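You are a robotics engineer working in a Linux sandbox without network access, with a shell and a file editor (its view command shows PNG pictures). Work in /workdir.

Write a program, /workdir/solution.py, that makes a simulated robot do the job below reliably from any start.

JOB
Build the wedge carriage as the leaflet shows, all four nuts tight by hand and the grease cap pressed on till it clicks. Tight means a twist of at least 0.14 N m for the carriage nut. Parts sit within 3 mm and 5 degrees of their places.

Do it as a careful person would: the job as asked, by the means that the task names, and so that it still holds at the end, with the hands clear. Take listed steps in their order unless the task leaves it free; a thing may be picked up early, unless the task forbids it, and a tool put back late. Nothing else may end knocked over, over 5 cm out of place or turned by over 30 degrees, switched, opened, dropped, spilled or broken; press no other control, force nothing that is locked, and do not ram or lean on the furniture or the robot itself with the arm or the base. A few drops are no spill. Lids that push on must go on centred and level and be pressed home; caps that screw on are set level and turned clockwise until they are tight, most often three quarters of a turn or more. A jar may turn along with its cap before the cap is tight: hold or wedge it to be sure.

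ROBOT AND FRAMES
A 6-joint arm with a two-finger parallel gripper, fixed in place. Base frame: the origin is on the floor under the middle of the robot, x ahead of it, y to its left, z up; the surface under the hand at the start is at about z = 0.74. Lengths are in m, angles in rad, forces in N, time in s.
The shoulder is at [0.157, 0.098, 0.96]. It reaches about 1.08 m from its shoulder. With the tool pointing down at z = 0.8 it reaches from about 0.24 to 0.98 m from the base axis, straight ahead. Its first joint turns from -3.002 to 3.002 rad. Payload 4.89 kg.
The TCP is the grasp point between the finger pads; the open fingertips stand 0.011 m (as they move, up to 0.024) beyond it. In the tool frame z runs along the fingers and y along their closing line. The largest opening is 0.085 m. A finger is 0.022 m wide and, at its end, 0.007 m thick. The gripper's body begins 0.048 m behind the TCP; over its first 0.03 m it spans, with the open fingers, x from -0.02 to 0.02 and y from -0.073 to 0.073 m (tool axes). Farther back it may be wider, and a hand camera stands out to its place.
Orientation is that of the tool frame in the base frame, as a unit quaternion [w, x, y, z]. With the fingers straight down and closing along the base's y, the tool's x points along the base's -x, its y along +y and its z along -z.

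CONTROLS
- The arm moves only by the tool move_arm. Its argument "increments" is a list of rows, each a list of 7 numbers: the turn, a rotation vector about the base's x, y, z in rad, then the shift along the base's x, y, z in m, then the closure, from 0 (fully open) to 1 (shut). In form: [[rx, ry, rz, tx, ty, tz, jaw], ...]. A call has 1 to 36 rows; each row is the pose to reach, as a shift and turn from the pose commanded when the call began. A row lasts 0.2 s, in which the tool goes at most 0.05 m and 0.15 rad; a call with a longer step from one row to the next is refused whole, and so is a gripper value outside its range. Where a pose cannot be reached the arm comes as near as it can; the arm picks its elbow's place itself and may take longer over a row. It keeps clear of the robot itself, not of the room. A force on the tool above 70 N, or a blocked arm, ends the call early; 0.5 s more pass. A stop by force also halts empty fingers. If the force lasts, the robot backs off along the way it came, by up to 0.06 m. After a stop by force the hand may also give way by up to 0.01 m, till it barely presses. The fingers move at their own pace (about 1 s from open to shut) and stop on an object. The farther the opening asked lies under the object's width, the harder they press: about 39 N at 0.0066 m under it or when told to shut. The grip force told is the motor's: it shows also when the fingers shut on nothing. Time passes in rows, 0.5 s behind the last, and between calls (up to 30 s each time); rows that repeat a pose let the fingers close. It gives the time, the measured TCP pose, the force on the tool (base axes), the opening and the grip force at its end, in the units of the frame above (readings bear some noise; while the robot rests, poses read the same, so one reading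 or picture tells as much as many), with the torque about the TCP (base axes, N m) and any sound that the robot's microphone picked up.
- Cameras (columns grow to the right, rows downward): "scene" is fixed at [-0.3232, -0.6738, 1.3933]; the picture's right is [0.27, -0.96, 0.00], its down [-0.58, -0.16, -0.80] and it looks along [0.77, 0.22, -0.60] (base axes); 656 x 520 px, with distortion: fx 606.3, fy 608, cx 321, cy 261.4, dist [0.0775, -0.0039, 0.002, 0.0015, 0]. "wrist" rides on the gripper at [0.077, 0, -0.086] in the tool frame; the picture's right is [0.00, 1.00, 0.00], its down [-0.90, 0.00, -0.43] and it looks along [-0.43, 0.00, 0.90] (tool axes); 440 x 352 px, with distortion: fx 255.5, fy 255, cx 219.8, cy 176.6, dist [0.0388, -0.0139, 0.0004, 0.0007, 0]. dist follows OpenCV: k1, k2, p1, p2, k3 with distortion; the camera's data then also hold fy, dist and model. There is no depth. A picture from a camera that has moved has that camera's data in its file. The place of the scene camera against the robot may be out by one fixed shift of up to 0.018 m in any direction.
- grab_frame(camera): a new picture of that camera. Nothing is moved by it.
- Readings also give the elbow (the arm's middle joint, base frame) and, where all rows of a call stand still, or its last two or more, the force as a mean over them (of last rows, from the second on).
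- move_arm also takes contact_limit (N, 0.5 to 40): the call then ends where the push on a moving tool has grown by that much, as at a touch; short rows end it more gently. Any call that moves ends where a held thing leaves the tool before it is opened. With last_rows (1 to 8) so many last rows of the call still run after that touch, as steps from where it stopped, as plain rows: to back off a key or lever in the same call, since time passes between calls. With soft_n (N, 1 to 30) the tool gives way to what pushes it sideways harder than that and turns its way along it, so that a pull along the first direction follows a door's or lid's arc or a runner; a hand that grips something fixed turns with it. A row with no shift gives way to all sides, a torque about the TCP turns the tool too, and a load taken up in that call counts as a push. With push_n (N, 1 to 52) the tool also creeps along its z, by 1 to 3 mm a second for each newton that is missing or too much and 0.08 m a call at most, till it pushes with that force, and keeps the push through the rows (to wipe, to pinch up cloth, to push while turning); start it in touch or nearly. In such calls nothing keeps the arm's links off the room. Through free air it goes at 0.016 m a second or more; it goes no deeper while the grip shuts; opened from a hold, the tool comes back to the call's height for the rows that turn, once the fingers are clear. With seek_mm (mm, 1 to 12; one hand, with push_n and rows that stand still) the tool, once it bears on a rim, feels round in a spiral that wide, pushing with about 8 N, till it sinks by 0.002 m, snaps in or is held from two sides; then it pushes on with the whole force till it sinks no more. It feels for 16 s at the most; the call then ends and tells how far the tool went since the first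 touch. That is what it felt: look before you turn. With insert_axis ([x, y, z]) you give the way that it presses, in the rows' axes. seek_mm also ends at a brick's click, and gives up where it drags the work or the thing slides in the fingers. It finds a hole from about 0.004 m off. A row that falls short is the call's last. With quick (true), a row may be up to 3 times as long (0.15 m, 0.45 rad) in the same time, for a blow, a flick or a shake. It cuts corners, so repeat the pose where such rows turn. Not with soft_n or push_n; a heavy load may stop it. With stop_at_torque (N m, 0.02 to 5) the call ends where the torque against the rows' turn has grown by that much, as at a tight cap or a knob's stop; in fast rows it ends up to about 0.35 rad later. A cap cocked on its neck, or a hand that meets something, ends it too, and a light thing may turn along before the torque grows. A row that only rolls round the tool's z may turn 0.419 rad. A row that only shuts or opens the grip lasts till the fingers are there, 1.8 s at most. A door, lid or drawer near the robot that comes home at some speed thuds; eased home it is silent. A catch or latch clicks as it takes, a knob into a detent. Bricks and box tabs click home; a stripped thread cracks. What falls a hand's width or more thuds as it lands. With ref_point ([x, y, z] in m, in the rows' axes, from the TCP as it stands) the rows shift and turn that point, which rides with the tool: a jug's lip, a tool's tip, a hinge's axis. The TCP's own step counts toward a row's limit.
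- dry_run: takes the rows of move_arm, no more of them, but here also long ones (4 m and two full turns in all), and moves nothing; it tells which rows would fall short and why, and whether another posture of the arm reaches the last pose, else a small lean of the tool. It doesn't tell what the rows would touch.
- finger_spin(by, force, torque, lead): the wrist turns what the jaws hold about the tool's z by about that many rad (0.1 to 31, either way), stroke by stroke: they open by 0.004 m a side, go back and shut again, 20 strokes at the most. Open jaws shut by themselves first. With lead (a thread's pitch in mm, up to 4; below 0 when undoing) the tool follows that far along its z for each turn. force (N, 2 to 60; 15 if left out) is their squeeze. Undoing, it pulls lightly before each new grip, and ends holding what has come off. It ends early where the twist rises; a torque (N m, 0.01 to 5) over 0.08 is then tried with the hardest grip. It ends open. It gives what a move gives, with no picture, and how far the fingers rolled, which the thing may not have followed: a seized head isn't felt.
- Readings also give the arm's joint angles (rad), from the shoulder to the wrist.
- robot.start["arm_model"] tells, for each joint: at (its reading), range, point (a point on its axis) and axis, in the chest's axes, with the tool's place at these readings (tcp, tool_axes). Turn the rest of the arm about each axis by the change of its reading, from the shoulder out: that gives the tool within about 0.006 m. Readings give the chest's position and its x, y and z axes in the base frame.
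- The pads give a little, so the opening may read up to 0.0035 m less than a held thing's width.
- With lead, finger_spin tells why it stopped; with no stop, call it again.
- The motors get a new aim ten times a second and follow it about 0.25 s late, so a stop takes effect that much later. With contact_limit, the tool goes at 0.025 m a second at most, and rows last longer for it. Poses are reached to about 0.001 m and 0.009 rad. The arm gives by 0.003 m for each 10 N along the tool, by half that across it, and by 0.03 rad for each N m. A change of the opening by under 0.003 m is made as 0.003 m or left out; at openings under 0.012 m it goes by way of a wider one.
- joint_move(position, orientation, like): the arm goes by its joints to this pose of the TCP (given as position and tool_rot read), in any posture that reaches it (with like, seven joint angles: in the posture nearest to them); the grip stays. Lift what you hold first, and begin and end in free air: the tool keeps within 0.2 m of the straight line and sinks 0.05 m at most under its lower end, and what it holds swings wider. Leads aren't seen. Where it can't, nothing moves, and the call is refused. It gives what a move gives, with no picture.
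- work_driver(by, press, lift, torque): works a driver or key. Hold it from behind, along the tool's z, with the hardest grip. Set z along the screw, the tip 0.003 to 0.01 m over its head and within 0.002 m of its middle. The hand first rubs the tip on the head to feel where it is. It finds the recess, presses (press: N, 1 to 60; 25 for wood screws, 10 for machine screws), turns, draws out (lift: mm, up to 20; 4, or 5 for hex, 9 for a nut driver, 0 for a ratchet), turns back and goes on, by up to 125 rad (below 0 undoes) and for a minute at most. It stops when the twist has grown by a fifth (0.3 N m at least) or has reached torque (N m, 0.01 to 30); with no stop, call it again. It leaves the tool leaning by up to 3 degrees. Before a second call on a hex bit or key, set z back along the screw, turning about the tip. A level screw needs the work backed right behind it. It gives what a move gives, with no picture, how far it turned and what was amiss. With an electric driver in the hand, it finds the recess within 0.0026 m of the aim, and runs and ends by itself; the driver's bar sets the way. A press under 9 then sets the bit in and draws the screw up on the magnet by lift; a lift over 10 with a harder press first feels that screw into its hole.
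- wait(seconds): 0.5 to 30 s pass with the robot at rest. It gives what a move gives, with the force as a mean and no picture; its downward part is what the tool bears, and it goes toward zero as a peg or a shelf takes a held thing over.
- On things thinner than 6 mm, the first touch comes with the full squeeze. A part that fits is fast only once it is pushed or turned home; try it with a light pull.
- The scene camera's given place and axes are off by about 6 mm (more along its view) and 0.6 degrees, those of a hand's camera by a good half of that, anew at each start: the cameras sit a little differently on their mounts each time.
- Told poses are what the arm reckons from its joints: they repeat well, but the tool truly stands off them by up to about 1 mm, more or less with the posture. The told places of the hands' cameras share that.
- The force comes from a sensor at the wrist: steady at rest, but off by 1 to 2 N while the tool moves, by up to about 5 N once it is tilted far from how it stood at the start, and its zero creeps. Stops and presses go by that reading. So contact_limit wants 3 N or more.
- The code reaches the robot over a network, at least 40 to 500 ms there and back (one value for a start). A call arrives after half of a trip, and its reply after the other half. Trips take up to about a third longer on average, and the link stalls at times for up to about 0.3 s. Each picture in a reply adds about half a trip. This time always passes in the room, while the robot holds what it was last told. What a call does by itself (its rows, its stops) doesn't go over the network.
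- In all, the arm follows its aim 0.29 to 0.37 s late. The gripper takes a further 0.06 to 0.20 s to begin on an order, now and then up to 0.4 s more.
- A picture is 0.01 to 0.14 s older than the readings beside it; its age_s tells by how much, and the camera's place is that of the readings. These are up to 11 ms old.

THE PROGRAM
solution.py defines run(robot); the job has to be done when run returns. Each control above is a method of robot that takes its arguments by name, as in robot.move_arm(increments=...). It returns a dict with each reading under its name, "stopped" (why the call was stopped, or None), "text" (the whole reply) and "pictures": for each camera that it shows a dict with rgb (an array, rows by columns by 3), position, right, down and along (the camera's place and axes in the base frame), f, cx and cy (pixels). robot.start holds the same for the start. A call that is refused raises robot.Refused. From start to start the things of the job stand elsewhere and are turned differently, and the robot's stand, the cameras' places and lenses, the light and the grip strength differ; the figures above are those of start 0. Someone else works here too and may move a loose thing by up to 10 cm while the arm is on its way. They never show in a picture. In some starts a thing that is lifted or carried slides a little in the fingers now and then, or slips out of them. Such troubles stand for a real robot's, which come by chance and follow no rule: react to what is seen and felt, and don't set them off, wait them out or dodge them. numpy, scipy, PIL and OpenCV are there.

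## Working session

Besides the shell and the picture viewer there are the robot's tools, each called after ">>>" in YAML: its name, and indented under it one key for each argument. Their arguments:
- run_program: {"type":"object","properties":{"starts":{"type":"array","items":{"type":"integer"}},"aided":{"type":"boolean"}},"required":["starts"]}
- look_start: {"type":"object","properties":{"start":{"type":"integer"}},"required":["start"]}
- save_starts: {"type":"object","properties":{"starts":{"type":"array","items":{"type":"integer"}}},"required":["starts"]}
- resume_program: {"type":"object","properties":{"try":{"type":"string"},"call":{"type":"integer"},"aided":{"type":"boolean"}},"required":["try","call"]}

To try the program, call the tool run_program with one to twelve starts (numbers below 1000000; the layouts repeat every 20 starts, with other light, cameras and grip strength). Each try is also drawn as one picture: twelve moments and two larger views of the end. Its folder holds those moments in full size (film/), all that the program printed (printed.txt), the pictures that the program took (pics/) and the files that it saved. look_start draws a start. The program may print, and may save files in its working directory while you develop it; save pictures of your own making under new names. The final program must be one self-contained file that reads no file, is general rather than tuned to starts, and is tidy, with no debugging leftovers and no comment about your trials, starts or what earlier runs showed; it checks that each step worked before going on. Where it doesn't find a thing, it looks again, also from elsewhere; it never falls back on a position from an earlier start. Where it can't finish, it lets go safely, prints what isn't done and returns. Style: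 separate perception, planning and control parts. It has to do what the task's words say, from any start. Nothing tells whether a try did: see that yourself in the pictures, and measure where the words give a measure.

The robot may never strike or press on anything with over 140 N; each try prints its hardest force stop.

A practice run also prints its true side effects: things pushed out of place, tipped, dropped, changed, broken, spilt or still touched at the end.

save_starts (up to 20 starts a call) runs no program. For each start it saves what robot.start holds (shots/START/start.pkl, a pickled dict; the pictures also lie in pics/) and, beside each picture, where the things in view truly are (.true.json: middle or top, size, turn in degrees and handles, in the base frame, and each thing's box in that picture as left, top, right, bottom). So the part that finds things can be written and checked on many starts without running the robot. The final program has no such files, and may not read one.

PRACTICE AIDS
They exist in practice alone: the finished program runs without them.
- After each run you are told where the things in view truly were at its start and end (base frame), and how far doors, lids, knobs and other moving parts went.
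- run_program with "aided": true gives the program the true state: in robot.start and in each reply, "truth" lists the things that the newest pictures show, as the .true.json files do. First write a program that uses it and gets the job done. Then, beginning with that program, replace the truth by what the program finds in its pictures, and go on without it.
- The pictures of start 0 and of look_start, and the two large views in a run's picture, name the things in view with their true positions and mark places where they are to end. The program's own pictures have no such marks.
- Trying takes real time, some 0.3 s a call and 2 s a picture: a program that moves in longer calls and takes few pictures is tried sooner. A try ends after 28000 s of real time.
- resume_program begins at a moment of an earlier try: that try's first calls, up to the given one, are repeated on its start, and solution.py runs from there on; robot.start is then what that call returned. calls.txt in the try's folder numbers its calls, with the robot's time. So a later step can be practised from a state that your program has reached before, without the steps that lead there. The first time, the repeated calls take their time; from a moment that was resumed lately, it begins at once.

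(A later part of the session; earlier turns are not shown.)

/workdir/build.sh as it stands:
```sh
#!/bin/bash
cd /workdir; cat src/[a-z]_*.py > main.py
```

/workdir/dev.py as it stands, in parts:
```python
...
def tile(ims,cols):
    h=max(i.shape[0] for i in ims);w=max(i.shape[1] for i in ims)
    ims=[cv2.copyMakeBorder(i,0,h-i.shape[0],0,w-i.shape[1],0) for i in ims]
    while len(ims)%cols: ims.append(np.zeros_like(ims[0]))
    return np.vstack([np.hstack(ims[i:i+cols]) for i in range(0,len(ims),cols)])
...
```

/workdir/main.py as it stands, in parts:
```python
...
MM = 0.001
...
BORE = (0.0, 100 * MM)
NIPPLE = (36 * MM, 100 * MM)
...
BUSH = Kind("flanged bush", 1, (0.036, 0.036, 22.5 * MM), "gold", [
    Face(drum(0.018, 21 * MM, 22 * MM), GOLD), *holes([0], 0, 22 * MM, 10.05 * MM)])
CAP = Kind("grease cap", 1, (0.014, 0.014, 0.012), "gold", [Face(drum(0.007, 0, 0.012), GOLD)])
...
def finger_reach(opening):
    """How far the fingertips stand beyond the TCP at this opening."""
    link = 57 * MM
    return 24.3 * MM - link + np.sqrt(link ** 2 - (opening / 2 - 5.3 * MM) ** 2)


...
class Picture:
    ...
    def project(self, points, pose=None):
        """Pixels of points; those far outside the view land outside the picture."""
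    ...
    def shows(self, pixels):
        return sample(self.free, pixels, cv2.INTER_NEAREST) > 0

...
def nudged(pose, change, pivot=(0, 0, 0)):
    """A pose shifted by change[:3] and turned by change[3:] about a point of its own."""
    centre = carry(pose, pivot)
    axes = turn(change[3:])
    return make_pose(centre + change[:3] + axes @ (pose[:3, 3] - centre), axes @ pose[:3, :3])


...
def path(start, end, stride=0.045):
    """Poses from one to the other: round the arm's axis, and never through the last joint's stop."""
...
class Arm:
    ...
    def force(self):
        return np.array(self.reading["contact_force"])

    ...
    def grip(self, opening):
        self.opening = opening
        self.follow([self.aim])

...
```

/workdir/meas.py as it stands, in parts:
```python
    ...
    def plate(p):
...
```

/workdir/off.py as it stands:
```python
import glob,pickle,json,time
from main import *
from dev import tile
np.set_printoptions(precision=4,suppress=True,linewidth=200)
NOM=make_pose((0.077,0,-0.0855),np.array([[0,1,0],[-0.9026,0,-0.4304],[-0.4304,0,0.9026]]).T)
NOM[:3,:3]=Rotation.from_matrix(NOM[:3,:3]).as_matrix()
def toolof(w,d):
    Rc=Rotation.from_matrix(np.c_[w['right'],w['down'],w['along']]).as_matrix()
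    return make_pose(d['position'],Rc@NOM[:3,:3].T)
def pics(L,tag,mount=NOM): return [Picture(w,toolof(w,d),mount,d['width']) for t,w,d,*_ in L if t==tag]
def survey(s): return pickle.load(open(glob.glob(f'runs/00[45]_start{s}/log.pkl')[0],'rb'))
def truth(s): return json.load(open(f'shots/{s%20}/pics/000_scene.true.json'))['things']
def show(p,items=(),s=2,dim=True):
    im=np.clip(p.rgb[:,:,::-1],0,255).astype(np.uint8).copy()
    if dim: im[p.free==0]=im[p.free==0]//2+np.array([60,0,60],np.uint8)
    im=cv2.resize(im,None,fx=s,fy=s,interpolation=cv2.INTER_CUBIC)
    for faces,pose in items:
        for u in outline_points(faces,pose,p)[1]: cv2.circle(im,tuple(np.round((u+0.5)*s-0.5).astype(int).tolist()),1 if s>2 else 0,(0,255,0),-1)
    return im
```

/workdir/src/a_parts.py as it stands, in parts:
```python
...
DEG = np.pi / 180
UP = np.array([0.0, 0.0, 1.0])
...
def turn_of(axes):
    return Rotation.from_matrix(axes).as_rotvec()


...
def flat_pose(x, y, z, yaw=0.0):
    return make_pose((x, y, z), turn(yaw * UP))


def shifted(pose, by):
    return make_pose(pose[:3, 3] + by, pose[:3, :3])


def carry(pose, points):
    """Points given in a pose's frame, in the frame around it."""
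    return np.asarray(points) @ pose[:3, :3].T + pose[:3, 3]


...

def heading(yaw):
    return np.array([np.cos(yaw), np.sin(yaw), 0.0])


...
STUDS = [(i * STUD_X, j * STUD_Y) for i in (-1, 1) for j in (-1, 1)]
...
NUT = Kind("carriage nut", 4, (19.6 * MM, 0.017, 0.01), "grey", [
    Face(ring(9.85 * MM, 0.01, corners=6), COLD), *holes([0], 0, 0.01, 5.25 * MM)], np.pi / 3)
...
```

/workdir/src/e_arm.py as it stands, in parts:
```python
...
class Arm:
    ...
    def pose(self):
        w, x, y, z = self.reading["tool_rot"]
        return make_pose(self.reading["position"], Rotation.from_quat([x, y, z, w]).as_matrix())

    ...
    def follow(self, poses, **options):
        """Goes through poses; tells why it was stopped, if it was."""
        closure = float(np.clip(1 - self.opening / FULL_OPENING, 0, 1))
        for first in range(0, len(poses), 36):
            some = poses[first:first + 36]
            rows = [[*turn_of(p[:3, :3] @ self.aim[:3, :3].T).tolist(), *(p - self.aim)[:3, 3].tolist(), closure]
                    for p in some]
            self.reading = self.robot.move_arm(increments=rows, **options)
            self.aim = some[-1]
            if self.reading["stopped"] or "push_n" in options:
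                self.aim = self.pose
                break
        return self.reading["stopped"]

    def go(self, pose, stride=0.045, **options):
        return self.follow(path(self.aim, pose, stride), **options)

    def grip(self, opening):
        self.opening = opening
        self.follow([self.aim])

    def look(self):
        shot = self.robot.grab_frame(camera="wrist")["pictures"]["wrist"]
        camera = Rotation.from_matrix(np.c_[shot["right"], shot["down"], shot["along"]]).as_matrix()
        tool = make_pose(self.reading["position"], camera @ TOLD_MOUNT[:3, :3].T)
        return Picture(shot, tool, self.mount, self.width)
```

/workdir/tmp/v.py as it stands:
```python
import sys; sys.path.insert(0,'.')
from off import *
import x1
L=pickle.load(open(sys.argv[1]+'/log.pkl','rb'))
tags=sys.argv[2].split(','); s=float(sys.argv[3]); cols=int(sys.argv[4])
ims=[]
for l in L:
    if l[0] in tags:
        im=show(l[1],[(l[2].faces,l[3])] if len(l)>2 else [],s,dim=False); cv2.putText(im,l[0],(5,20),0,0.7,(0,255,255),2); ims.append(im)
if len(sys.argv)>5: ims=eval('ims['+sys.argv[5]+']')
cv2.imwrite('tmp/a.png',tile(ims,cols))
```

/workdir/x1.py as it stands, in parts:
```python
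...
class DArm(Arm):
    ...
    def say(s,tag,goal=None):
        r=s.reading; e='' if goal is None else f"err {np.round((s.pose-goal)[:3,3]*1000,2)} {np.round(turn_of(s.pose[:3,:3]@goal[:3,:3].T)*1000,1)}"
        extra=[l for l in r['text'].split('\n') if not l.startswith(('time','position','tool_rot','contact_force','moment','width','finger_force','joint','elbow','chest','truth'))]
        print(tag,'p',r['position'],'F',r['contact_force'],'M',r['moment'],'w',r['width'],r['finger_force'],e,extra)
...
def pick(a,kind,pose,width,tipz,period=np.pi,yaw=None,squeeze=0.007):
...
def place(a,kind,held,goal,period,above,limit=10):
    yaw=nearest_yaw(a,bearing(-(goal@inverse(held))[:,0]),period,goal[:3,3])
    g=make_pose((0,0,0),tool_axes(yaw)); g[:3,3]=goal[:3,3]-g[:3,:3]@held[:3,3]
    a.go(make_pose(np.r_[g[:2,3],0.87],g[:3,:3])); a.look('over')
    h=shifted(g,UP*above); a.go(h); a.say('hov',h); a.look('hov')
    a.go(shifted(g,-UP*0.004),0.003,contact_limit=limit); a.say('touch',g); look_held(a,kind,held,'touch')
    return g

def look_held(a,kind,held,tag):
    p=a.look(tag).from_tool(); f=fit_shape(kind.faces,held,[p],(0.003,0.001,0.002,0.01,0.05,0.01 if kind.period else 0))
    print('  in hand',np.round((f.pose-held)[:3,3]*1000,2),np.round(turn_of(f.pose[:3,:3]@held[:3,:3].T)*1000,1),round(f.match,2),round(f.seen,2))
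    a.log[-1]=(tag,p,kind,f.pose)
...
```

View /workdir/tmp/a.png

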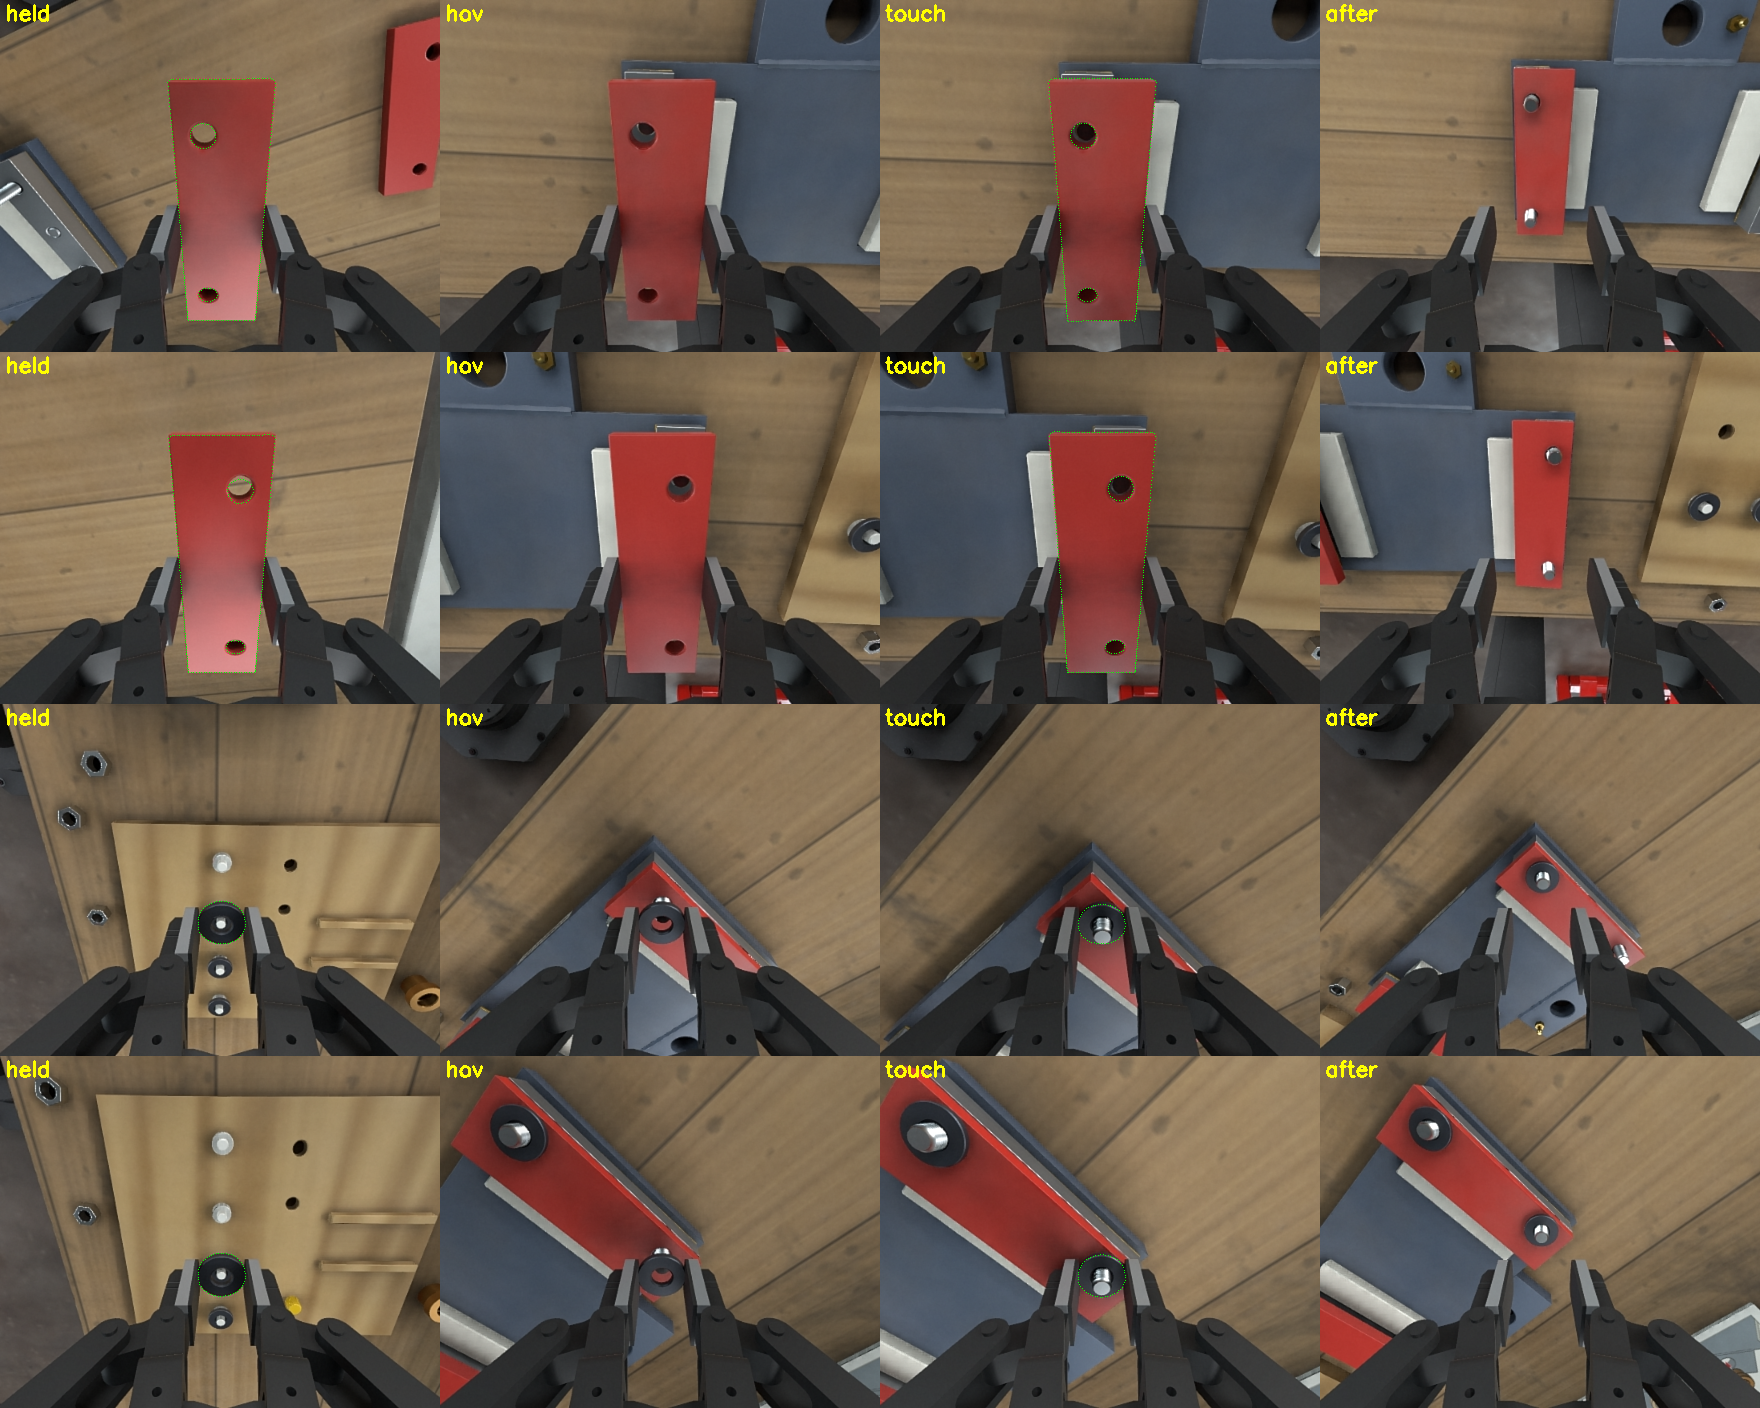

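```bash
cd /workdir && python - <<'E'
s=open('src/e_arm.py').read()
s=s.replace('''            self.aim = some[-1]
            if self.reading["stopped"] or "push_n" in options:
                self.aim = self.pose
                break
''','''            self.aim = some[-1]
            if "is now the measured one" in self.reading["text"]:
                self.aim = self.pose
            elif self.reading["stopped"]:
                self.aim = min(some, key=lambda p: np.linalg.norm((p - self.pose)[:3, 3])).copy()
                self.aim[2, 3] = self.pose[2, 3]
            elif np.linalg.norm(self.force) < 8:
                self.aim = nudged(self.aim, 0.3 * difference(self.pose, self.aim))
            if self.reading["stopped"]:
                break
''')
s=s.replace("self.follow([self.aim])\n","self.follow([self.aim])\n")
open('src/e_arm.py','w').write(s)
s=open('src/a_parts.py').read()
s=s.replace('''def heading(yaw):''','''def difference(pose, other):
    """The shift and the turn that lead from the other pose to this one."""
    return np.r_[(pose - other)[:3, 3], turn_of(pose[:3, :3] @ other[:3, :3].T)]


def heading(yaw):''')
open('src/a_parts.py','w').write(s)
E
./build.sh; cat > solution.py <<'E'
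import sys; sys.path.insert(0,'/workdir')
from x1 import *
def run(robot):
    a=DArm(robot); a.mount,plate=pickle.load(open('/workdir/tmp/cal.pkl','rb')); plate[2,3]=0.74
    try:
        for k,((x,y),p) in enumerate(zip(STUDS,((0.2875,-0.4395),(0.2395,-0.4485),(0.175,-0.519),(0.0655,-0.645)))):
            if k==1: continue
            held=pick(a,NUT,flat_pose(*p,0.74,17*DEG),0.017,0.003,period=np.pi/3)
            g=place(a,NUT,held,plate@flat_pose(x,y,0.058),np.pi,0.005,5)
            if k==2:
                a.follow([a.aim]*3,push_n=6,seek_mm=1); a.say('seek',g)
            for j in range(4):
                a.reading=robot.finger_spin(by=31 if k else 15,lead=1.5,torque=0.2,**({'force':30} if k==3 else {})); a.aim=a.pose; a.say('spin',g); a.look('spin'); print(a.reading['time'],a.reading['joint angles'])
                if j==0: print(list(a.reading))
                if 'twist' in a.reading['text']: break
            a.opening=0.025; a.go(shifted(a.aim,UP*0.04)); a.look('after')
    finally:
        pickle.dump(a.log,open('log.pkl','wb'))
E
```

```text
(no output)
```

>>> resume_program:
  try: "runs/010_start0"
  call: 368

```text
start 0: the program ran to its end; ended at 978 s after 85 calls; force stops 1, the hardest at 107 N; side effects: none; picture: runs/011_start0/film.png
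truly, at the start (base frame, m): carriage plate middle [0.486, -0.4, 0.769], turned -134.0 degrees; wear pad middle [0.686, -0.463, 0.746], turned -77.0 degrees; dowel pin middle [0.456, -0.226, 0.754], turned -49.0 degrees; brass shim middle [0.32, -0.695, 0.763], turned -45.0 degrees; spacer bar middle [0.65, -0.301, 0.749], turned -136.0 degrees; keeper bar middle [0.652, -0.187, 0.745], turned -156.0 degrees; thick washer middle [0.303, -0.559, 0.764], turned -135.0 degrees; thick washer middle [0.264, -0.599, 0.764], turned -135.0 degrees; wear pad middle [0.905, -0.262, 0.746], turned -145.0 degrees; dowel pin middle [0.16, -0.749, 0.754], turned 44.0 degrees; brass shim middle [0.359, -0.733, 0.763], turned -45.0 degrees; spacer bar middle [0.793, -0.292, 0.749], turned 27.0 degrees; keeper bar middle [0.783, -0.094, 0.745], turned 37.0 degrees; thick washer middle [0.224, -0.639, 0.764], turned -135.0 degrees; thick washer middle [0.185, -0.678, 0.764], turned -135.0 degrees; flanged bush middle [0.352, -0.824, 0.751], turned 110.0 degrees
truly, at the end (base frame, m): carriage plate middle [0.486, -0.4, 0.769], turned -134.0 degrees; wear pad middle [0.517, -0.331, 0.757], turned -134.0 degrees; brass shim middle [0.542, -0.305, 0.757], turned 47.0 degrees; spacer bar middle [0.542, -0.305, 0.766], turned -134.0 degrees; keeper bar middle [0.536, -0.31, 0.78], turned 47.0 degrees; thick washer middle [0.303, -0.559, 0.764], turned -135.0 degrees; thick washer middle [0.264, -0.599, 0.764], turned -135.0 degrees; wear pad middle [0.418, -0.435, 0.757], turned -134.0 degrees; dowel pin middle [0.393, -0.462, 0.762], turned 91.0 degrees; brass shim middle [0.393, -0.461, 0.757], turned 47.0 degrees; spacer bar middle [0.393, -0.462, 0.766], turned 46.0 degrees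; keeper bar middle [0.709, -0.222, 0.745], turned -3.0 degrees; thick washer middle [0.224, -0.639, 0.764], turned -135.0 degrees; thick washer middle [0.185, -0.678, 0.764], turned -135.0 degrees; flanged bush middle [0.352, -0.824, 0.751], turned 110.0 degrees; carriage nut middle [0.507, -0.272, 0.795], turned 149.0 degrees
to the torque asked for']
797.8 [-1.215, 0.361, 0.0, 2.073, 2.438, 1.585, 0.955]
carriage nut [ 0.065  -0.6445  0.74  ] 0.97 0.95
down p [0.0647, -0.6448, 0.7674] F [-0.6, 0.4, 0.2] M [-0.05, -0.06, 0.0] w 0.0293 0.1 err [-0.31 -0.26  0.2 ] [0.  0.  0.9] ['stops so far: 1, the hardest at 107 N']
grip p [0.0647, -0.6448, 0.7673] F [-0.5, 0.6, 0.1] M [-0.08, -0.05, 0.0] w 0.0167 38.7 err [-0.31 -0.26  0.1 ] [0.  0.  0.9] ['mean force: [-0.7, 0.41, 0.27]', 'stops so far: 1, the hardest at 107 N']
lifted p [0.065, -0.6442, 0.8705] F [-0.2, 0.7, -0.4] M [-0.1, -0.01, -0.02] w 0.0167 38.8  ['stops so far: 1, the hardest at 107 N']
in hand [-0.849  -0.8498  0.0162] [-1.1392  6.5893 -0.4944] [ 0.3175  0.2515 27.3101] 0.72 0.61
hov p [0.4278, -0.4945, 0.8303] F [-0.5, -0.4, 0.0] M [0.05, -0.05, 0.0] w 0.0167 38.6 err [-0.04  0.12 -0.01] [-1.2 -1.6 -2.3] ['stops so far: 1, the hardest at 107 N']
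touch p [0.4279, -0.4947, 0.8255] F [-1.0, 0.6, 0.3] M [-0.06, -0.1, 0.01] w 0.0167 38.5 err [ 0.06 -0.08  0.19] [-1.2 -1.6 -2.3] ['stops so far: 1, the hardest at 107 N', "stopped in row 3: the force on the tool changed by as much as was asked; the commanded pose now lies on the row's line, as far along as the tool got"]
  in hand [ 0.17 -0.04 -0.86] [ 0. -4. -0.] 0.69 0.6
spin p [0.4274, -0.4944, 0.8215] F [-1.3, -0.3, 0.0] M [0.07, -0.17, 0.0] w 0.026 0.1 err [-0.44  0.22 -3.81] [   -3.2    21.8 -2439.9] ['mean force: [-0.98, -0.06, -0.08]', 'stops so far: 1, the hardest at 107 N', 'fingers rolled: 18.151', 'strokes: 7']
887.0 [-1.152, 0.527, 0.0, 1.777, 2.286, 1.571, 2.569]
['stopped', 'text', 'time', 'position', 'tool_rot', 'contact_force', 'mean force', 'moment', 'width', 'finger_force', 'joint angles', 'elbow', 'chest position', 'chest axes', 'stops so far', 'fingers rolled', 'strokes', 'pictures']
spin p [0.4279, -0.4946, 0.8176] F [-0.7, 0.1, 0.8] M [-0.01, -0.08, -0.01] w 0.026 0.1 err [ 0.06  0.02 -7.71] [   10.9     1.6 -2433.6] ['mean force: [-0.66, 0.13, 0.52]', 'stops so far: 1, the hardest at 107 N', 'fingers rolled: 15.708', 'strokes: 6']
950.5 [-1.154, 0.529, 0.0, 1.791, 2.32, 1.564, 2.562]
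spin p [0.4278, -0.4942, 0.8166] F [-1.0, 0.0, -0.8] M [0.01, -0.13, -0.02] w 0.0268 0.0 err [-0.04  0.42 -8.71] [  15.3   -3.7 -924.4] ['mean force: [-1.12, -0.15, -0.74]', 'stops so far: 1, the hardest at 107 N', 'fingers rolled: 2.199', 'strokes: 3', 'stopped: the twist at the wrist rose to the torque asked for']
976.4 [-1.155, 0.531, 0.0, 1.789, 2.314, 1.557, 1.051]
```

```bash
cd /workdir && cut -c1-330 runs/011_start0/printed.txt | grep -v "^lifted" | head -32; sed -n '360,375p' runs/011_start0/calls.txt; wc -l runs/010_start0/calls.txt runs/009_start0/calls.txt; head -3 runs/010_start0/calls.txt; python tmp/v.py runs/011_start0 touch,spin,after 1.0 4 :16
```

```text
carriage nut [ 0.2871 -0.4386  0.7408] 0.96 0.94
down p [0.2872, -0.439, 0.7676] F [-0.7, -0.5, 1.5] M [0.08, -0.09, 0.01] w 0.0289 0.1 err [ 0.11 -0.42 -0.39] [-0.7 -5.6 -0.6] ['stops so far: 1, the hardest at 107 N']
grip p [0.2872, -0.4391, 0.7677] F [-0.4, -0.7, 1.6] M [0.09, -0.05, 0.0] w 0.0167 27.1 err [ 0.11 -0.52 -0.29] [ 6.8 -2.3 -0.6] ['mean force: [-0.48, -0.48, 1.64]', 'stops so far: 1, the hardest at 107 N']
in hand [ 0.1502  0.013  -0.0271] [-0.071  -7.9089 -0.1651] [ 0.285  -0.2533 26.9249] 0.62 0.62
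hov p [0.5068, -0.2719, 0.83] F [-1.2, 0.4, 0.0] M [-0.05, -0.14, 0.0] w 0.0167 27.2 err [-0.07 -0.08  0.08] [-4.4  0.8  2. ] ['stops so far: 1, the hardest at 107 N']
touch p [0.5071, -0.2718, 0.8261] F [-0.4, 0.3, 2.4] M [-0.06, -0.13, 0.0] w 0.0167 26.8 err [0.23 0.02 1.18] [-2.8 -0.4  2. ] ['stops so far: 1, the hardest at 107 N', "stopped in row 4: the force on the tool changed by as much as was asked; the commanded pose now lies on the row's line, as far along as the tool got"]
  in hand [ 0.38 -0.1  -0.2 ] [-0.2  0.7 -0. ] 0.88 0.65
spin p [0.5071, -0.272, 0.8225] F [-0.7, -0.6, 1.0] M [0.1, -0.09, 0.0] w 0.0272 0.1 err [ 0.23 -0.18 -2.42] [  5.7  -9.4 712. ] ['mean force: [-0.85, -0.39, 0.82]', 'stops so far: 1, the hardest at 107 N', 'fingers rolled: 14.992', 'strokes: 7']
514.9 [-0.81, 0.351, 0.0, 2.068, 2.419, 1.56, -0.239]
['stopped', 'text', 'time', 'position', 'tool_rot', 'contact_force', 'mean force', 'moment', 'width', 'finger_force', 'joint angles', 'elbow', 'chest position', 'chest axes', 'stops so far', 'fingers rolled', 'strokes', 'pictures']
spin p [0.5073, -0.2719, 0.8191] F [-0.6, 0.0, 1.5] M [0.0, -0.07, -0.01] w 0.026 0.0 err [ 0.43 -0.08 -5.82] [   18.2    -2.2 -1716. ] ['mean force: [-0.56, 0.07, 1.28]', 'stops so far: 1, the hardest at 107 N', 'fingers rolled: 14.992', 'strokes: 6']
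569.8 [-0.812, 0.358, 0.0, 2.073, 2.433, 1.557, 2.187]
spin p [0.5069, -0.2715, 0.8186] F [-0.8, -0.1, 0.1] M [0.02, -0.1, -0.01] w 0.0264 0.1 err [ 0.03  0.32 -6.32] [  10.3  -10.3 -879.9] ['mean force: [-0.92, 0.06, 0.15]', 'stops so far: 1, the hardest at 107 N', 'fingers rolled: 5.794', 'strokes: 4', 'stopped: the twist at the wrist rose to the torque asked for']
605.8 [-0.81, 0.358, 0.0, 2.077, 2.442, 1.559, 1.353]
carriage nut [ 0.1744 -0.519   0.7394] 0.94 0.93
down p [0.174, -0.5192, 0.7674] F [-1.1, 0.4, 0.5] M [-0.05, -0.13, -0.01] w 0.0289 0.0 err [-0.36 -0.16  0.82] [-2.2  3.3  2.3] ['stops so far: 1, the hardest at 107 N']
grip p [0.1743, -0.5192, 0.7665] F [-1.4, 0.7, 0.8] M [-0.08, -0.17, 0.0] w 0.0167 25.3 err [-0.06 -0.16 -0.08] [-2.2  3.3  2.3] ['mean force: [-1.36, 0.6, 0.82]', 'stops so far: 1, the hardest at 107 N']
in hand [-0.8613 -0.5379 -0.0136] [-1.3385 -0.6512 -0.8286] [ 0.2627  0.0496 27.1249] 0.64 0.61
hov p [0.3584, -0.4286, 0.8307] F [-0.7, -0.1, 0.1] M [0.02, -0.07, 0.01] w 0.0167 25.2 err [ 0.21 -0.11  0.58] [ 1.6 -1.2 -0.9] ['stops so far: 1, the hardest at 107 N']
touch p [0.3585, -0.4287, 0.8247] F [0.0, -0.7, 0.2] M [0.09, -0.03, 0.0] w 0.0167 24.7 err [ 0.31 -0.21 -0.42] [ 1.6 -1.2 -0.9] ['stops so far: 1, the hardest at 107 N', "stopped in row 4: the force on the tool changed by as much as was asked; the commanded pose now lies on the row's line, as far along as the tool got"]
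  in hand [ 0.14 -0.02 -1.22] [ -0.1 -19.9  -0.1] 0.77 0.6
seek p [0.3585, -0.4286, 0.8246] F [1.9, 2.3, 7.9] M [0.06, -0.02, -0.02] w 0.0167 25.0 err [ 0.31 -0.11 -0.52] [-0.8 -4.4 -6.5] ['mean force: [-0.75, 1.24, 6.07]', 'the tool went since the first touch: [-0.0001, 0.0001, -0.0001]', 'stops so far: 1, the hardest at 107 N']
spin p [0.358, -0.4275, 0.8211] F [-0.9, -0.6, -0.3] M [0.09, -0.13, -0.01] w 0.0272 0.0 err [-0.19  0.99 -4.02] [   -2.7    -8.1 -2612.8] ['mean force: [-0.89, -0.29, -0.6]', 'stops so far: 1, the hardest at 107 N', 'fingers rolled: 18.326', 'strokes: 7']
709.8 [-1.222, 0.351, 0.0, 2.077, 2.433, 1.573, 2.672]
['stopped', 'text', 'time', 'position', 'tool_rot', 'contact_force', 'mean force', 'moment', 'width', 'finger_force', 'joint angles', 'elbow', 'chest position', 'chest axes', 'stops so far', 'fingers rolled', 'strokes', 'pictures']
spin p [0.3581, -0.428, 0.8177] F [-1.3, 0.1, 0.4] M [-0.01, -0.16, 0.0] w 0.026 0.1 err [-0.09  0.49 -7.42] [  -15.2    11.3 -2610.9] ['mean force: [-0.98, -0.02, 0.15]', 'stops so far: 1, the hardest at 107 N', 'fingers rolled: 15.708', 'strokes: 6']
773.0 [-1.218, 0.363, 0.0, 2.066, 2.421, 1.58, 2.676]
spin p [0.3583, -0.428, 0.8174] F [-0.5, -0.3, 1.2] M [0.04, -0.06, -0.02] w 0.0264 0.1 err [ 0.11  0.49 -7.72] [ -12.8    7.  -889.1] ['mean force: [-0.67, -0.19, 0.71]', 'stops so far: 1, the hardest at 107 N', 'fingers rolled: 2.199', 'strokes: 3', 'stopped: the twist at the wrist rose to the torque asked for']
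797.8 [-1.215, 0.361, 0.0, 2.073, 2.438, 1.585, 0.955]
carriage nut [ 0.065  -0.6445  0.74  ] 0.97 0.95
down p [0.0647, -0.6448, 0.7674] F [-0.6, 0.4, 0.2] M [-0.05, -0.06, 0.0] w 0.0293 0.1 err [-0.31 -0.26  0.2 ] [0.  0.  0.9] ['stops so far: 1, the hardest at 107 N']
grip p [0.0647, -0.6448, 0.7673] F [-0.5, 0.6, 0.1] M [-0.08, -0.05, 0.0] w 0.0167 38.7 err [-0.31 -0.26  0.1 ] [0.  0.  0.9] ['mean force: [-0.7, 0.41, 0.27]', 'stops so far: 1, the hardest at 107 N']
360 423.1 s move_arm
361 423.3 s grab_frame
362 424.4 s move_arm
363 424.5 s grab_frame
364 427.1 s move_arm
365 427.2 s grab_frame
366 428.7 s move_arm
367 429.9 s move_arm
368 430.1 s grab_frame
369 431.2 s move_arm
370 435.2 s move_arm
371 435.3 s grab_frame
372 436.6 s move_arm
373 436.8 s grab_frame
374 437.9 s move_arm
375 438.0 s grab_frame
  368 runs/010_start0/calls.txt
  220 runs/009_start0/calls.txt
  588 total
1 2.0 s move_arm
2 2.1 s grab_frame
3 5.2 s move_arm
```

View /workdir/tmp/a.png

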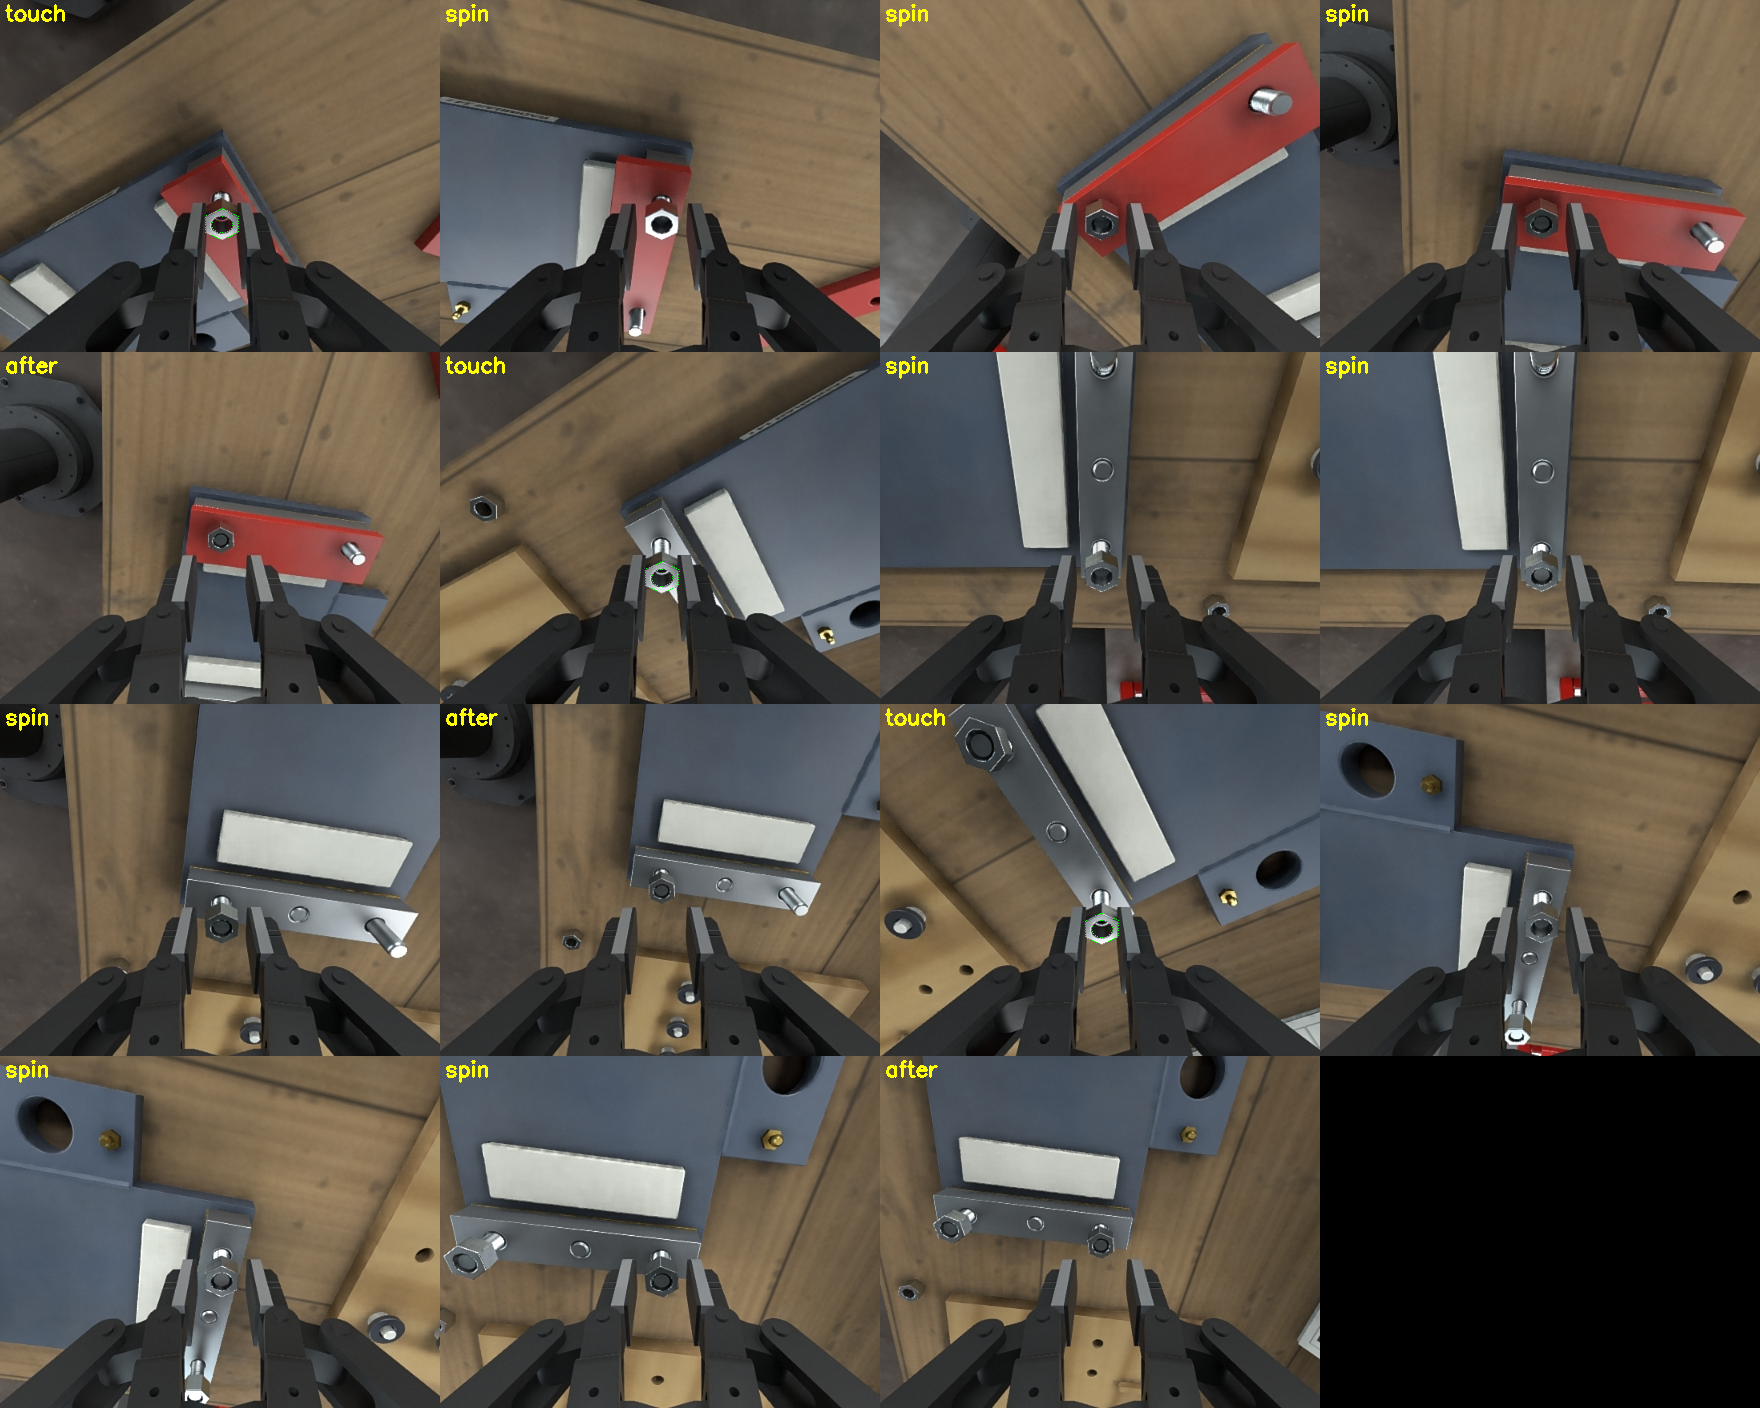

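```bash
cd /workdir && cat > tmp/t4.py <<'E'
import sys; sys.path.insert(0,'.')
from off import *
import x1
mount,plate=pickle.load(open('tmp/cal.pkl','rb')); plate[2,3]=0.74
P=[l[1] for r in ('006','011') for l in pickle.load(open(f'runs/{r}_start0/log.pkl','rb'))]
n=carry(plate,(0.036,0.1,0.022)); ims=[]
for p in P: p.pose=p.tool@mount
P=[p for p in P if p.shows(p.project([n]))[0] and np.linalg.norm(p.place-n)<0.2]
for p in P[::max(1,len(P)//12)][:12]:
    u=p.project(n); S=10; M=np.array([[S,0,150-S*u[0]],[0,S,150-S*u[1]]],float)
    im=cv2.warpAffine(p.rgb[:,:,::-1].astype(np.uint8),M,(300,300),flags=cv2.INTER_CUBIC)
    for z in range(16,36,4):
        v=(p.project(carry(plate,(0.036,0.1,z*MM)))-u)*S+150; cv2.circle(im,tuple(np.round(v).astype(int).tolist()),2,(0,255,0),-1)
    ims.append(im)
cv2.imwrite('tmp/a.png',tile(ims,4))
E
python tmp/t4.py
```

```text
(no output)
```

View /workdir/tmp/a.png

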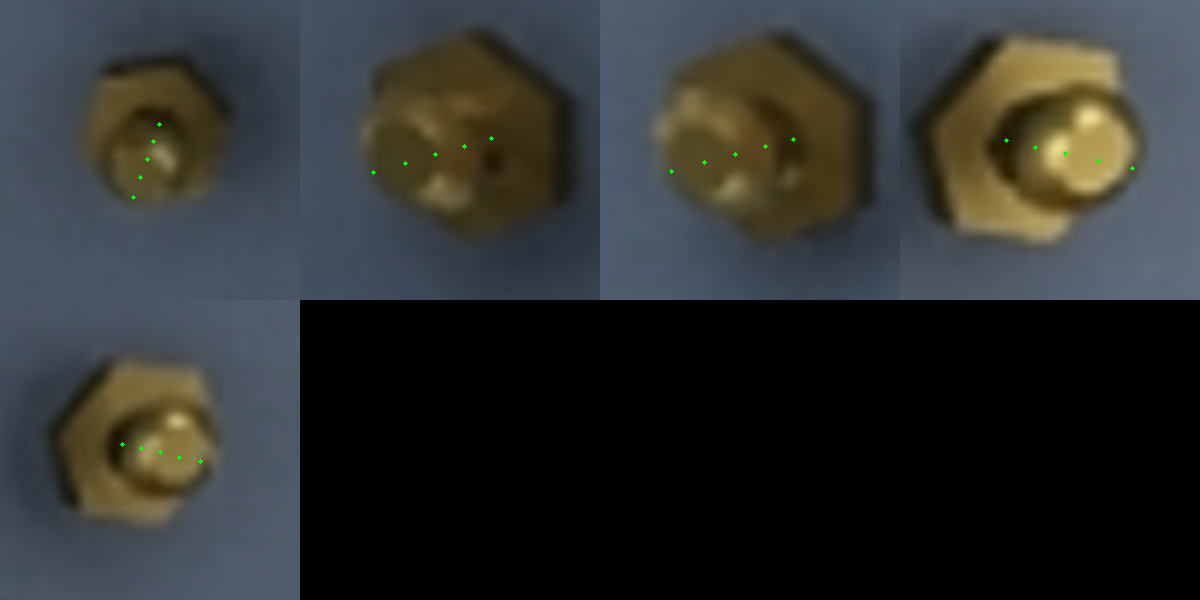

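```bash
cd /workdir && cat > solution.py <<'E'
import sys; sys.path.insert(0,'/workdir')
from x1 import *
def run(robot):
    a=DArm(robot); a.mount,plate=pickle.load(open('/workdir/tmp/cal.pkl','rb')); plate[2,3]=0.74
    def press(n):
        for k in range(n):
            a.follow([shifted(a.aim,-UP*0.002)]*2); print('   ',a.reading['position'],a.force,[l for l in a.reading['text'].split('\n') if 'sound' in l or 'click' in l or 'hear' in l],[k for k in a.reading][15:])
            if a.force[2]>45: break
    try:
        held=pick(a,BUSH,flat_pose(0.352,-0.824,0.74),0.036,0.018,yaw=-0.8)
        g=place(a,BUSH,held,plate@flat_pose(*BORE,0.0,0),np.pi,0.02,6)
        a.follow([a.aim]*3,push_n=15,seek_mm=2); a.say('seek',g); look_held(a,BUSH,held,'seek')
        press(4)
        a.go(a.pose); a.grip(0.042); a.go(shifted(a.aim,UP*0.04)); a.look('after')
        held=pick(a,CAP,flat_pose(0.247,-0.7185,0.754),0.014,0.004,yaw=-0.8)
        g=place(a,CAP,held,plate@flat_pose(*NIPPLE,0.019,0),np.pi,0.014,5)
        press(10); look_held(a,CAP,held,'seek')
        a.go(a.pose); a.grip(0.02); a.go(shifted(a.aim,UP*0.02)); a.look('after')
        a.grip(0.0); a.go(shifted(a.aim,-UP*0.02),0.003,contact_limit=5); a.say('top'); print(a.pose[2,3]-finger_reach(0))
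        press(8); a.go(shifted(a.pose,UP*0.03)); a.grip(0.05); a.look('after')
    finally:
        pickle.dump(a.log,open('log.pkl','wb'))
E
```

```text
(no output)
```

>>> run_program:
  starts: [0]

```text
start 0: the program ran to its end; ended at 110 s after 78 calls; force stops 2, the hardest at 72 N; side effects: none; picture: runs/012_start0/film.png
truly, at the start (base frame, m): carriage plate middle [0.486, -0.4, 0.769], turned -134.0 degrees; wear pad middle [0.686, -0.463, 0.746], turned -77.0 degrees; dowel pin middle [0.456, -0.226, 0.754], turned -49.0 degrees; brass shim middle [0.32, -0.695, 0.763], turned -45.0 degrees; spacer bar middle [0.65, -0.301, 0.749], turned -136.0 degrees; keeper bar middle [0.652, -0.187, 0.745], turned -156.0 degrees; thick washer middle [0.303, -0.559, 0.764], turned -135.0 degrees; thick washer middle [0.264, -0.599, 0.764], turned -135.0 degrees; wear pad middle [0.905, -0.262, 0.746], turned -145.0 degrees; dowel pin middle [0.16, -0.749, 0.754], turned 44.0 degrees; brass shim middle [0.359, -0.733, 0.763], turned -45.0 degrees; spacer bar middle [0.793, -0.292, 0.749], turned 27.0 degrees; keeper bar middle [0.783, -0.094, 0.745], turned 37.0 degrees; thick washer middle [0.224, -0.639, 0.764], turned -135.0 degrees; thick washer middle [0.185, -0.678, 0.764], turned -135.0 degrees; flanged bush middle [0.352, -0.824, 0.751], turned 110.0 degrees
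truly, at the end (base frame, m): carriage plate middle [0.486, -0.4, 0.769], turned -134.0 degrees; wear pad middle [0.686, -0.463, 0.746], turned -77.0 degrees; dowel pin middle [0.456, -0.226, 0.754], turned -49.0 degrees; brass shim middle [0.32, -0.695, 0.763], turned -45.0 degrees; spacer bar middle [0.65, -0.301, 0.749], turned -136.0 degrees; keeper bar middle [0.652, -0.187, 0.745], turned -156.0 degrees; thick washer middle [0.303, -0.559, 0.764], turned -135.0 degrees; thick washer middle [0.264, -0.599, 0.764], turned -135.0 degrees; wear pad middle [0.905, -0.262, 0.746], turned -145.0 degrees; dowel pin middle [0.16, -0.749, 0.754], turned 44.0 degrees; brass shim middle [0.359, -0.733, 0.763], turned -45.0 degrees; spacer bar middle [0.793, -0.292, 0.749], turned 27.0 degrees; keeper bar middle [0.783, -0.094, 0.745], turned 37.0 degrees; thick washer middle [0.224, -0.639, 0.764], turned -135.0 degrees; thick washer middle [0.185, -0.678, 0.764], turned -135.0 degrees; flanged bush middle [0.54, -0.452, 0.761], turned 166.0 degrees
8 17.1] [] []
grease cap [ 0.2461 -0.7191  0.7528] 0.68 0.68
down p [0.2465, -0.7186, 0.7804] F [-0.3, 0.3, -0.5] M [-0.04, -0.02, 0.0] w 0.0264 0.0 err [ 0.41  0.5  -0.7 ] [-2.6 -1.1  0.7] []
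grip p [0.2465, -0.7186, 0.7803] F [-0.3, 0.2, -0.2] M [-0.02, -0.04, 0.01] w 0.0127 28.5 err [ 0.41  0.5  -0.8 ] [-2.6 -1.1  0.7] ['mean force: [-0.31, 0.17, -0.3]']
lifted p [0.2465, -0.7194, 0.87] F [-0.8, 0.4, -0.4] M [-0.06, -0.09, -0.01] w 0.0127 28.5  []
in hand [-0.8822  0.2778 -0.0121] [-0.0627  0.063  -0.    ] [-0.0008 -0.6069 27.4796] 0.5 0.3
hov p [0.5155, -0.4784, 0.8006] F [-1.2, 0.3, 0.7] M [-0.05, -0.16, 0.0] w 0.0127 28.3 err [ 0.47 -0.52  0.12] [ 0.  -4.  -4.4] []
touch p [0.5152, -0.4779, 0.7877] F [-0.4, 0.1, 0.7] M [-0.05, -0.09, 0.01] w 0.0127 28.5 err [ 0.17 -0.02  1.22] [ 0.  -4.  -4.4] ["stopped in row 7: the force on the tool changed by as much as was asked; the commanded pose now lies on the row's line, as far along as the tool got"]
  in hand [-1.39 -0.11  0.88] [-0.  -6.6 -0. ] 1.0 0.3
    [0.5153, -0.478, 0.7876] [-0.8  1.   4.2] [] []
    [0.5156, -0.4784, 0.7876] [-0.9  1.5  9. ] [] []
    [0.5157, -0.4784, 0.7875] [-1.3  1.3 12.6] [] []
    [0.5157, -0.4784, 0.7871] [-2.1  2.4 17.2] [] []
    [0.5157, -0.4785, 0.7857] [ 0.2  2.2 17.7] [] []
    [0.5158, -0.4784, 0.7844] [-1.9  2.3 18.5] [] []
    [0.5156, -0.4788, 0.7801] [-0.1  2.3 13.9] [] []
    [0.5153, -0.4785, 0.7803] [-0.1  0.3  0. ] [] ['stopped in row 2', 'pictures']
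    [0.5155, -0.4788, 0.78] [-1.1  1.   4.5] [] ['pictures']
    [0.5155, -0.4787, 0.7804] [-0.5  0.2  1.6] [] ['stopped in row 2', 'pictures']
  in hand [-3.23 -0.04 -0.28] [-0.  -0.3 -0. ] 0.55 0.28
top p [0.5154, -0.4785, 0.7982] F [-0.3, 0.0, 0.9] M [0.0, -0.04, 0.0] w 0.0 29.1  ['stops so far: 2, the hardest at 72 N', "stopped in row 3: the force on the tool changed by as much as was asked; the commanded pose now lies on the row's line, as far along as the tool got"]
0.7741469384085757
    [0.5154, -0.4785, 0.798] [-0.7  0.5  4.3] [] ['pictures']
    [0.5154, -0.4786, 0.7979] [-1.4  1.9  8.9] [] ['pictures']
    [0.5155, -0.4786, 0.7978] [-2.1  2.7 13.5] [] ['pictures']
    [0.5155, -0.4787, 0.7975] [-3.   3.7 17.6] [] ['pictures']
    [0.5156, -0.4789, 0.7973] [-3.1  4.3 19.9] [] ['pictures']
    [0.5156, -0.4787, 0.7965] [-4.5  5.  23.7] ['heard: snap'] ['stops so far', 'pictures']
    [0.5156, -0.4788, 0.7965] [-4.5  5.7 27.7] [] ['pictures']
    [0.5156, -0.4788, 0.7964] [-4.2  4.5 31.2] [] ['pictures']
```

```bash
cd /workdir && cut -c1-330 runs/012_start0/printed.txt | grep -v "^lifted" | head -18; python tmp/v.py runs/012_start0 held,touch,seek,after 1.3 3 :16
```

```text
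flanged bush [ 0.3522 -0.8248  0.7386] 0.7 0.62
down p [0.352, -0.8247, 0.7795] F [-0.4, 0.5, 0.5] M [-0.07, -0.04, 0.0] w 0.0485 0.0 err [-0.22  0.07  0.04] [-1.8  0.8 -5.6] []
grip p [0.352, -0.8247, 0.7798] F [-1.1, 0.3, 0.2] M [-0.04, -0.13, 0.01] w 0.0355 37.3 err [-0.22  0.07  0.34] [-1.8  0.8  2.6] ['mean force: [-1.01, 0.52, 0.17]']
in hand [-3.0228 -0.8    -1.4917] [  -0.4316 -122.7092   -0.    ] [-0.1691  0.1846 41.2086] 0.38 0.77
hov p [0.5403, -0.452, 0.8015] F [-0.7, -0.8, -0.6] M [0.11, -0.09, 0.01] w 0.0352 36.2 err [ 0.66 -0.24  0.29] [-0.   4.   3.8] []
touch p [0.5404, -0.4527, 0.7945] F [0.0, 0.2, -0.7] M [-0.02, 0.02, -0.02] w 0.0352 36.3 err [ 0.76 -0.94 13.29] [-0.   2.   1.8] ["stopped in row 6: the force on the tool changed by as much as was asked; the commanded pose now lies on the row's line, as far along as the tool got"]
  in hand [-1.91 -0.06 -0.08] [  0.7 -55.7   0. ] 0.89 0.77
seek p [0.5407, -0.4521, 0.7888] F [-1.6, 0.8, 7.0] M [0.08, -0.02, 0.27] w 0.0348 35.4 err [ 1.06 -0.34  7.59] [ 2.   2.  -0.2] ['mean force: [-0.8, 0.23, 7.16]', 'the tool went since the first touch: [0.0004, 0.0003, -0.0056]']
  in hand [-1.22 -0.05 -1.17] [  1.1 -41.4  -0. ] 0.83 0.76
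    [0.5407, -0.4522, 0.7888] [-1.8  1.9  9.5] [] []
    [0.5407, -0.4522, 0.7888] [-2.7  3.4 13.9] [] []
    [0.5408, -0.4523, 0.7879] [-1.   4.1 17.1] [] []
    [0.5407, -0.4522, 0.7861] [-1.2  3.8 17.1] [] []
grease cap [ 0.2461 -0.7191  0.7528] 0.68 0.68
down p [0.2465, -0.7186, 0.7804] F [-0.3, 0.3, -0.5] M [-0.04, -0.02, 0.0] w 0.0264 0.0 err [ 0.41  0.5  -0.7 ] [-2.6 -1.1  0.7] []
grip p [0.2465, -0.7186, 0.7803] F [-0.3, 0.2, -0.2] M [-0.02, -0.04, 0.01] w 0.0127 28.5 err [ 0.41  0.5  -0.8 ] [-2.6 -1.1  0.7] ['mean force: [-0.31, 0.17, -0.3]']
in hand [-0.8822  0.2778 -0.0121] [-0.0627  0.063  -0.    ] [-0.0008 -0.6069 27.4796] 0.5 0.3
hov p [0.5155, -0.4784, 0.8006] F [-1.2, 0.3, 0.7] M [-0.05, -0.16, 0.0] w 0.0127 28.3 err [ 0.47 -0.52  0.12] [ 0.  -4.  -4.4] []
```

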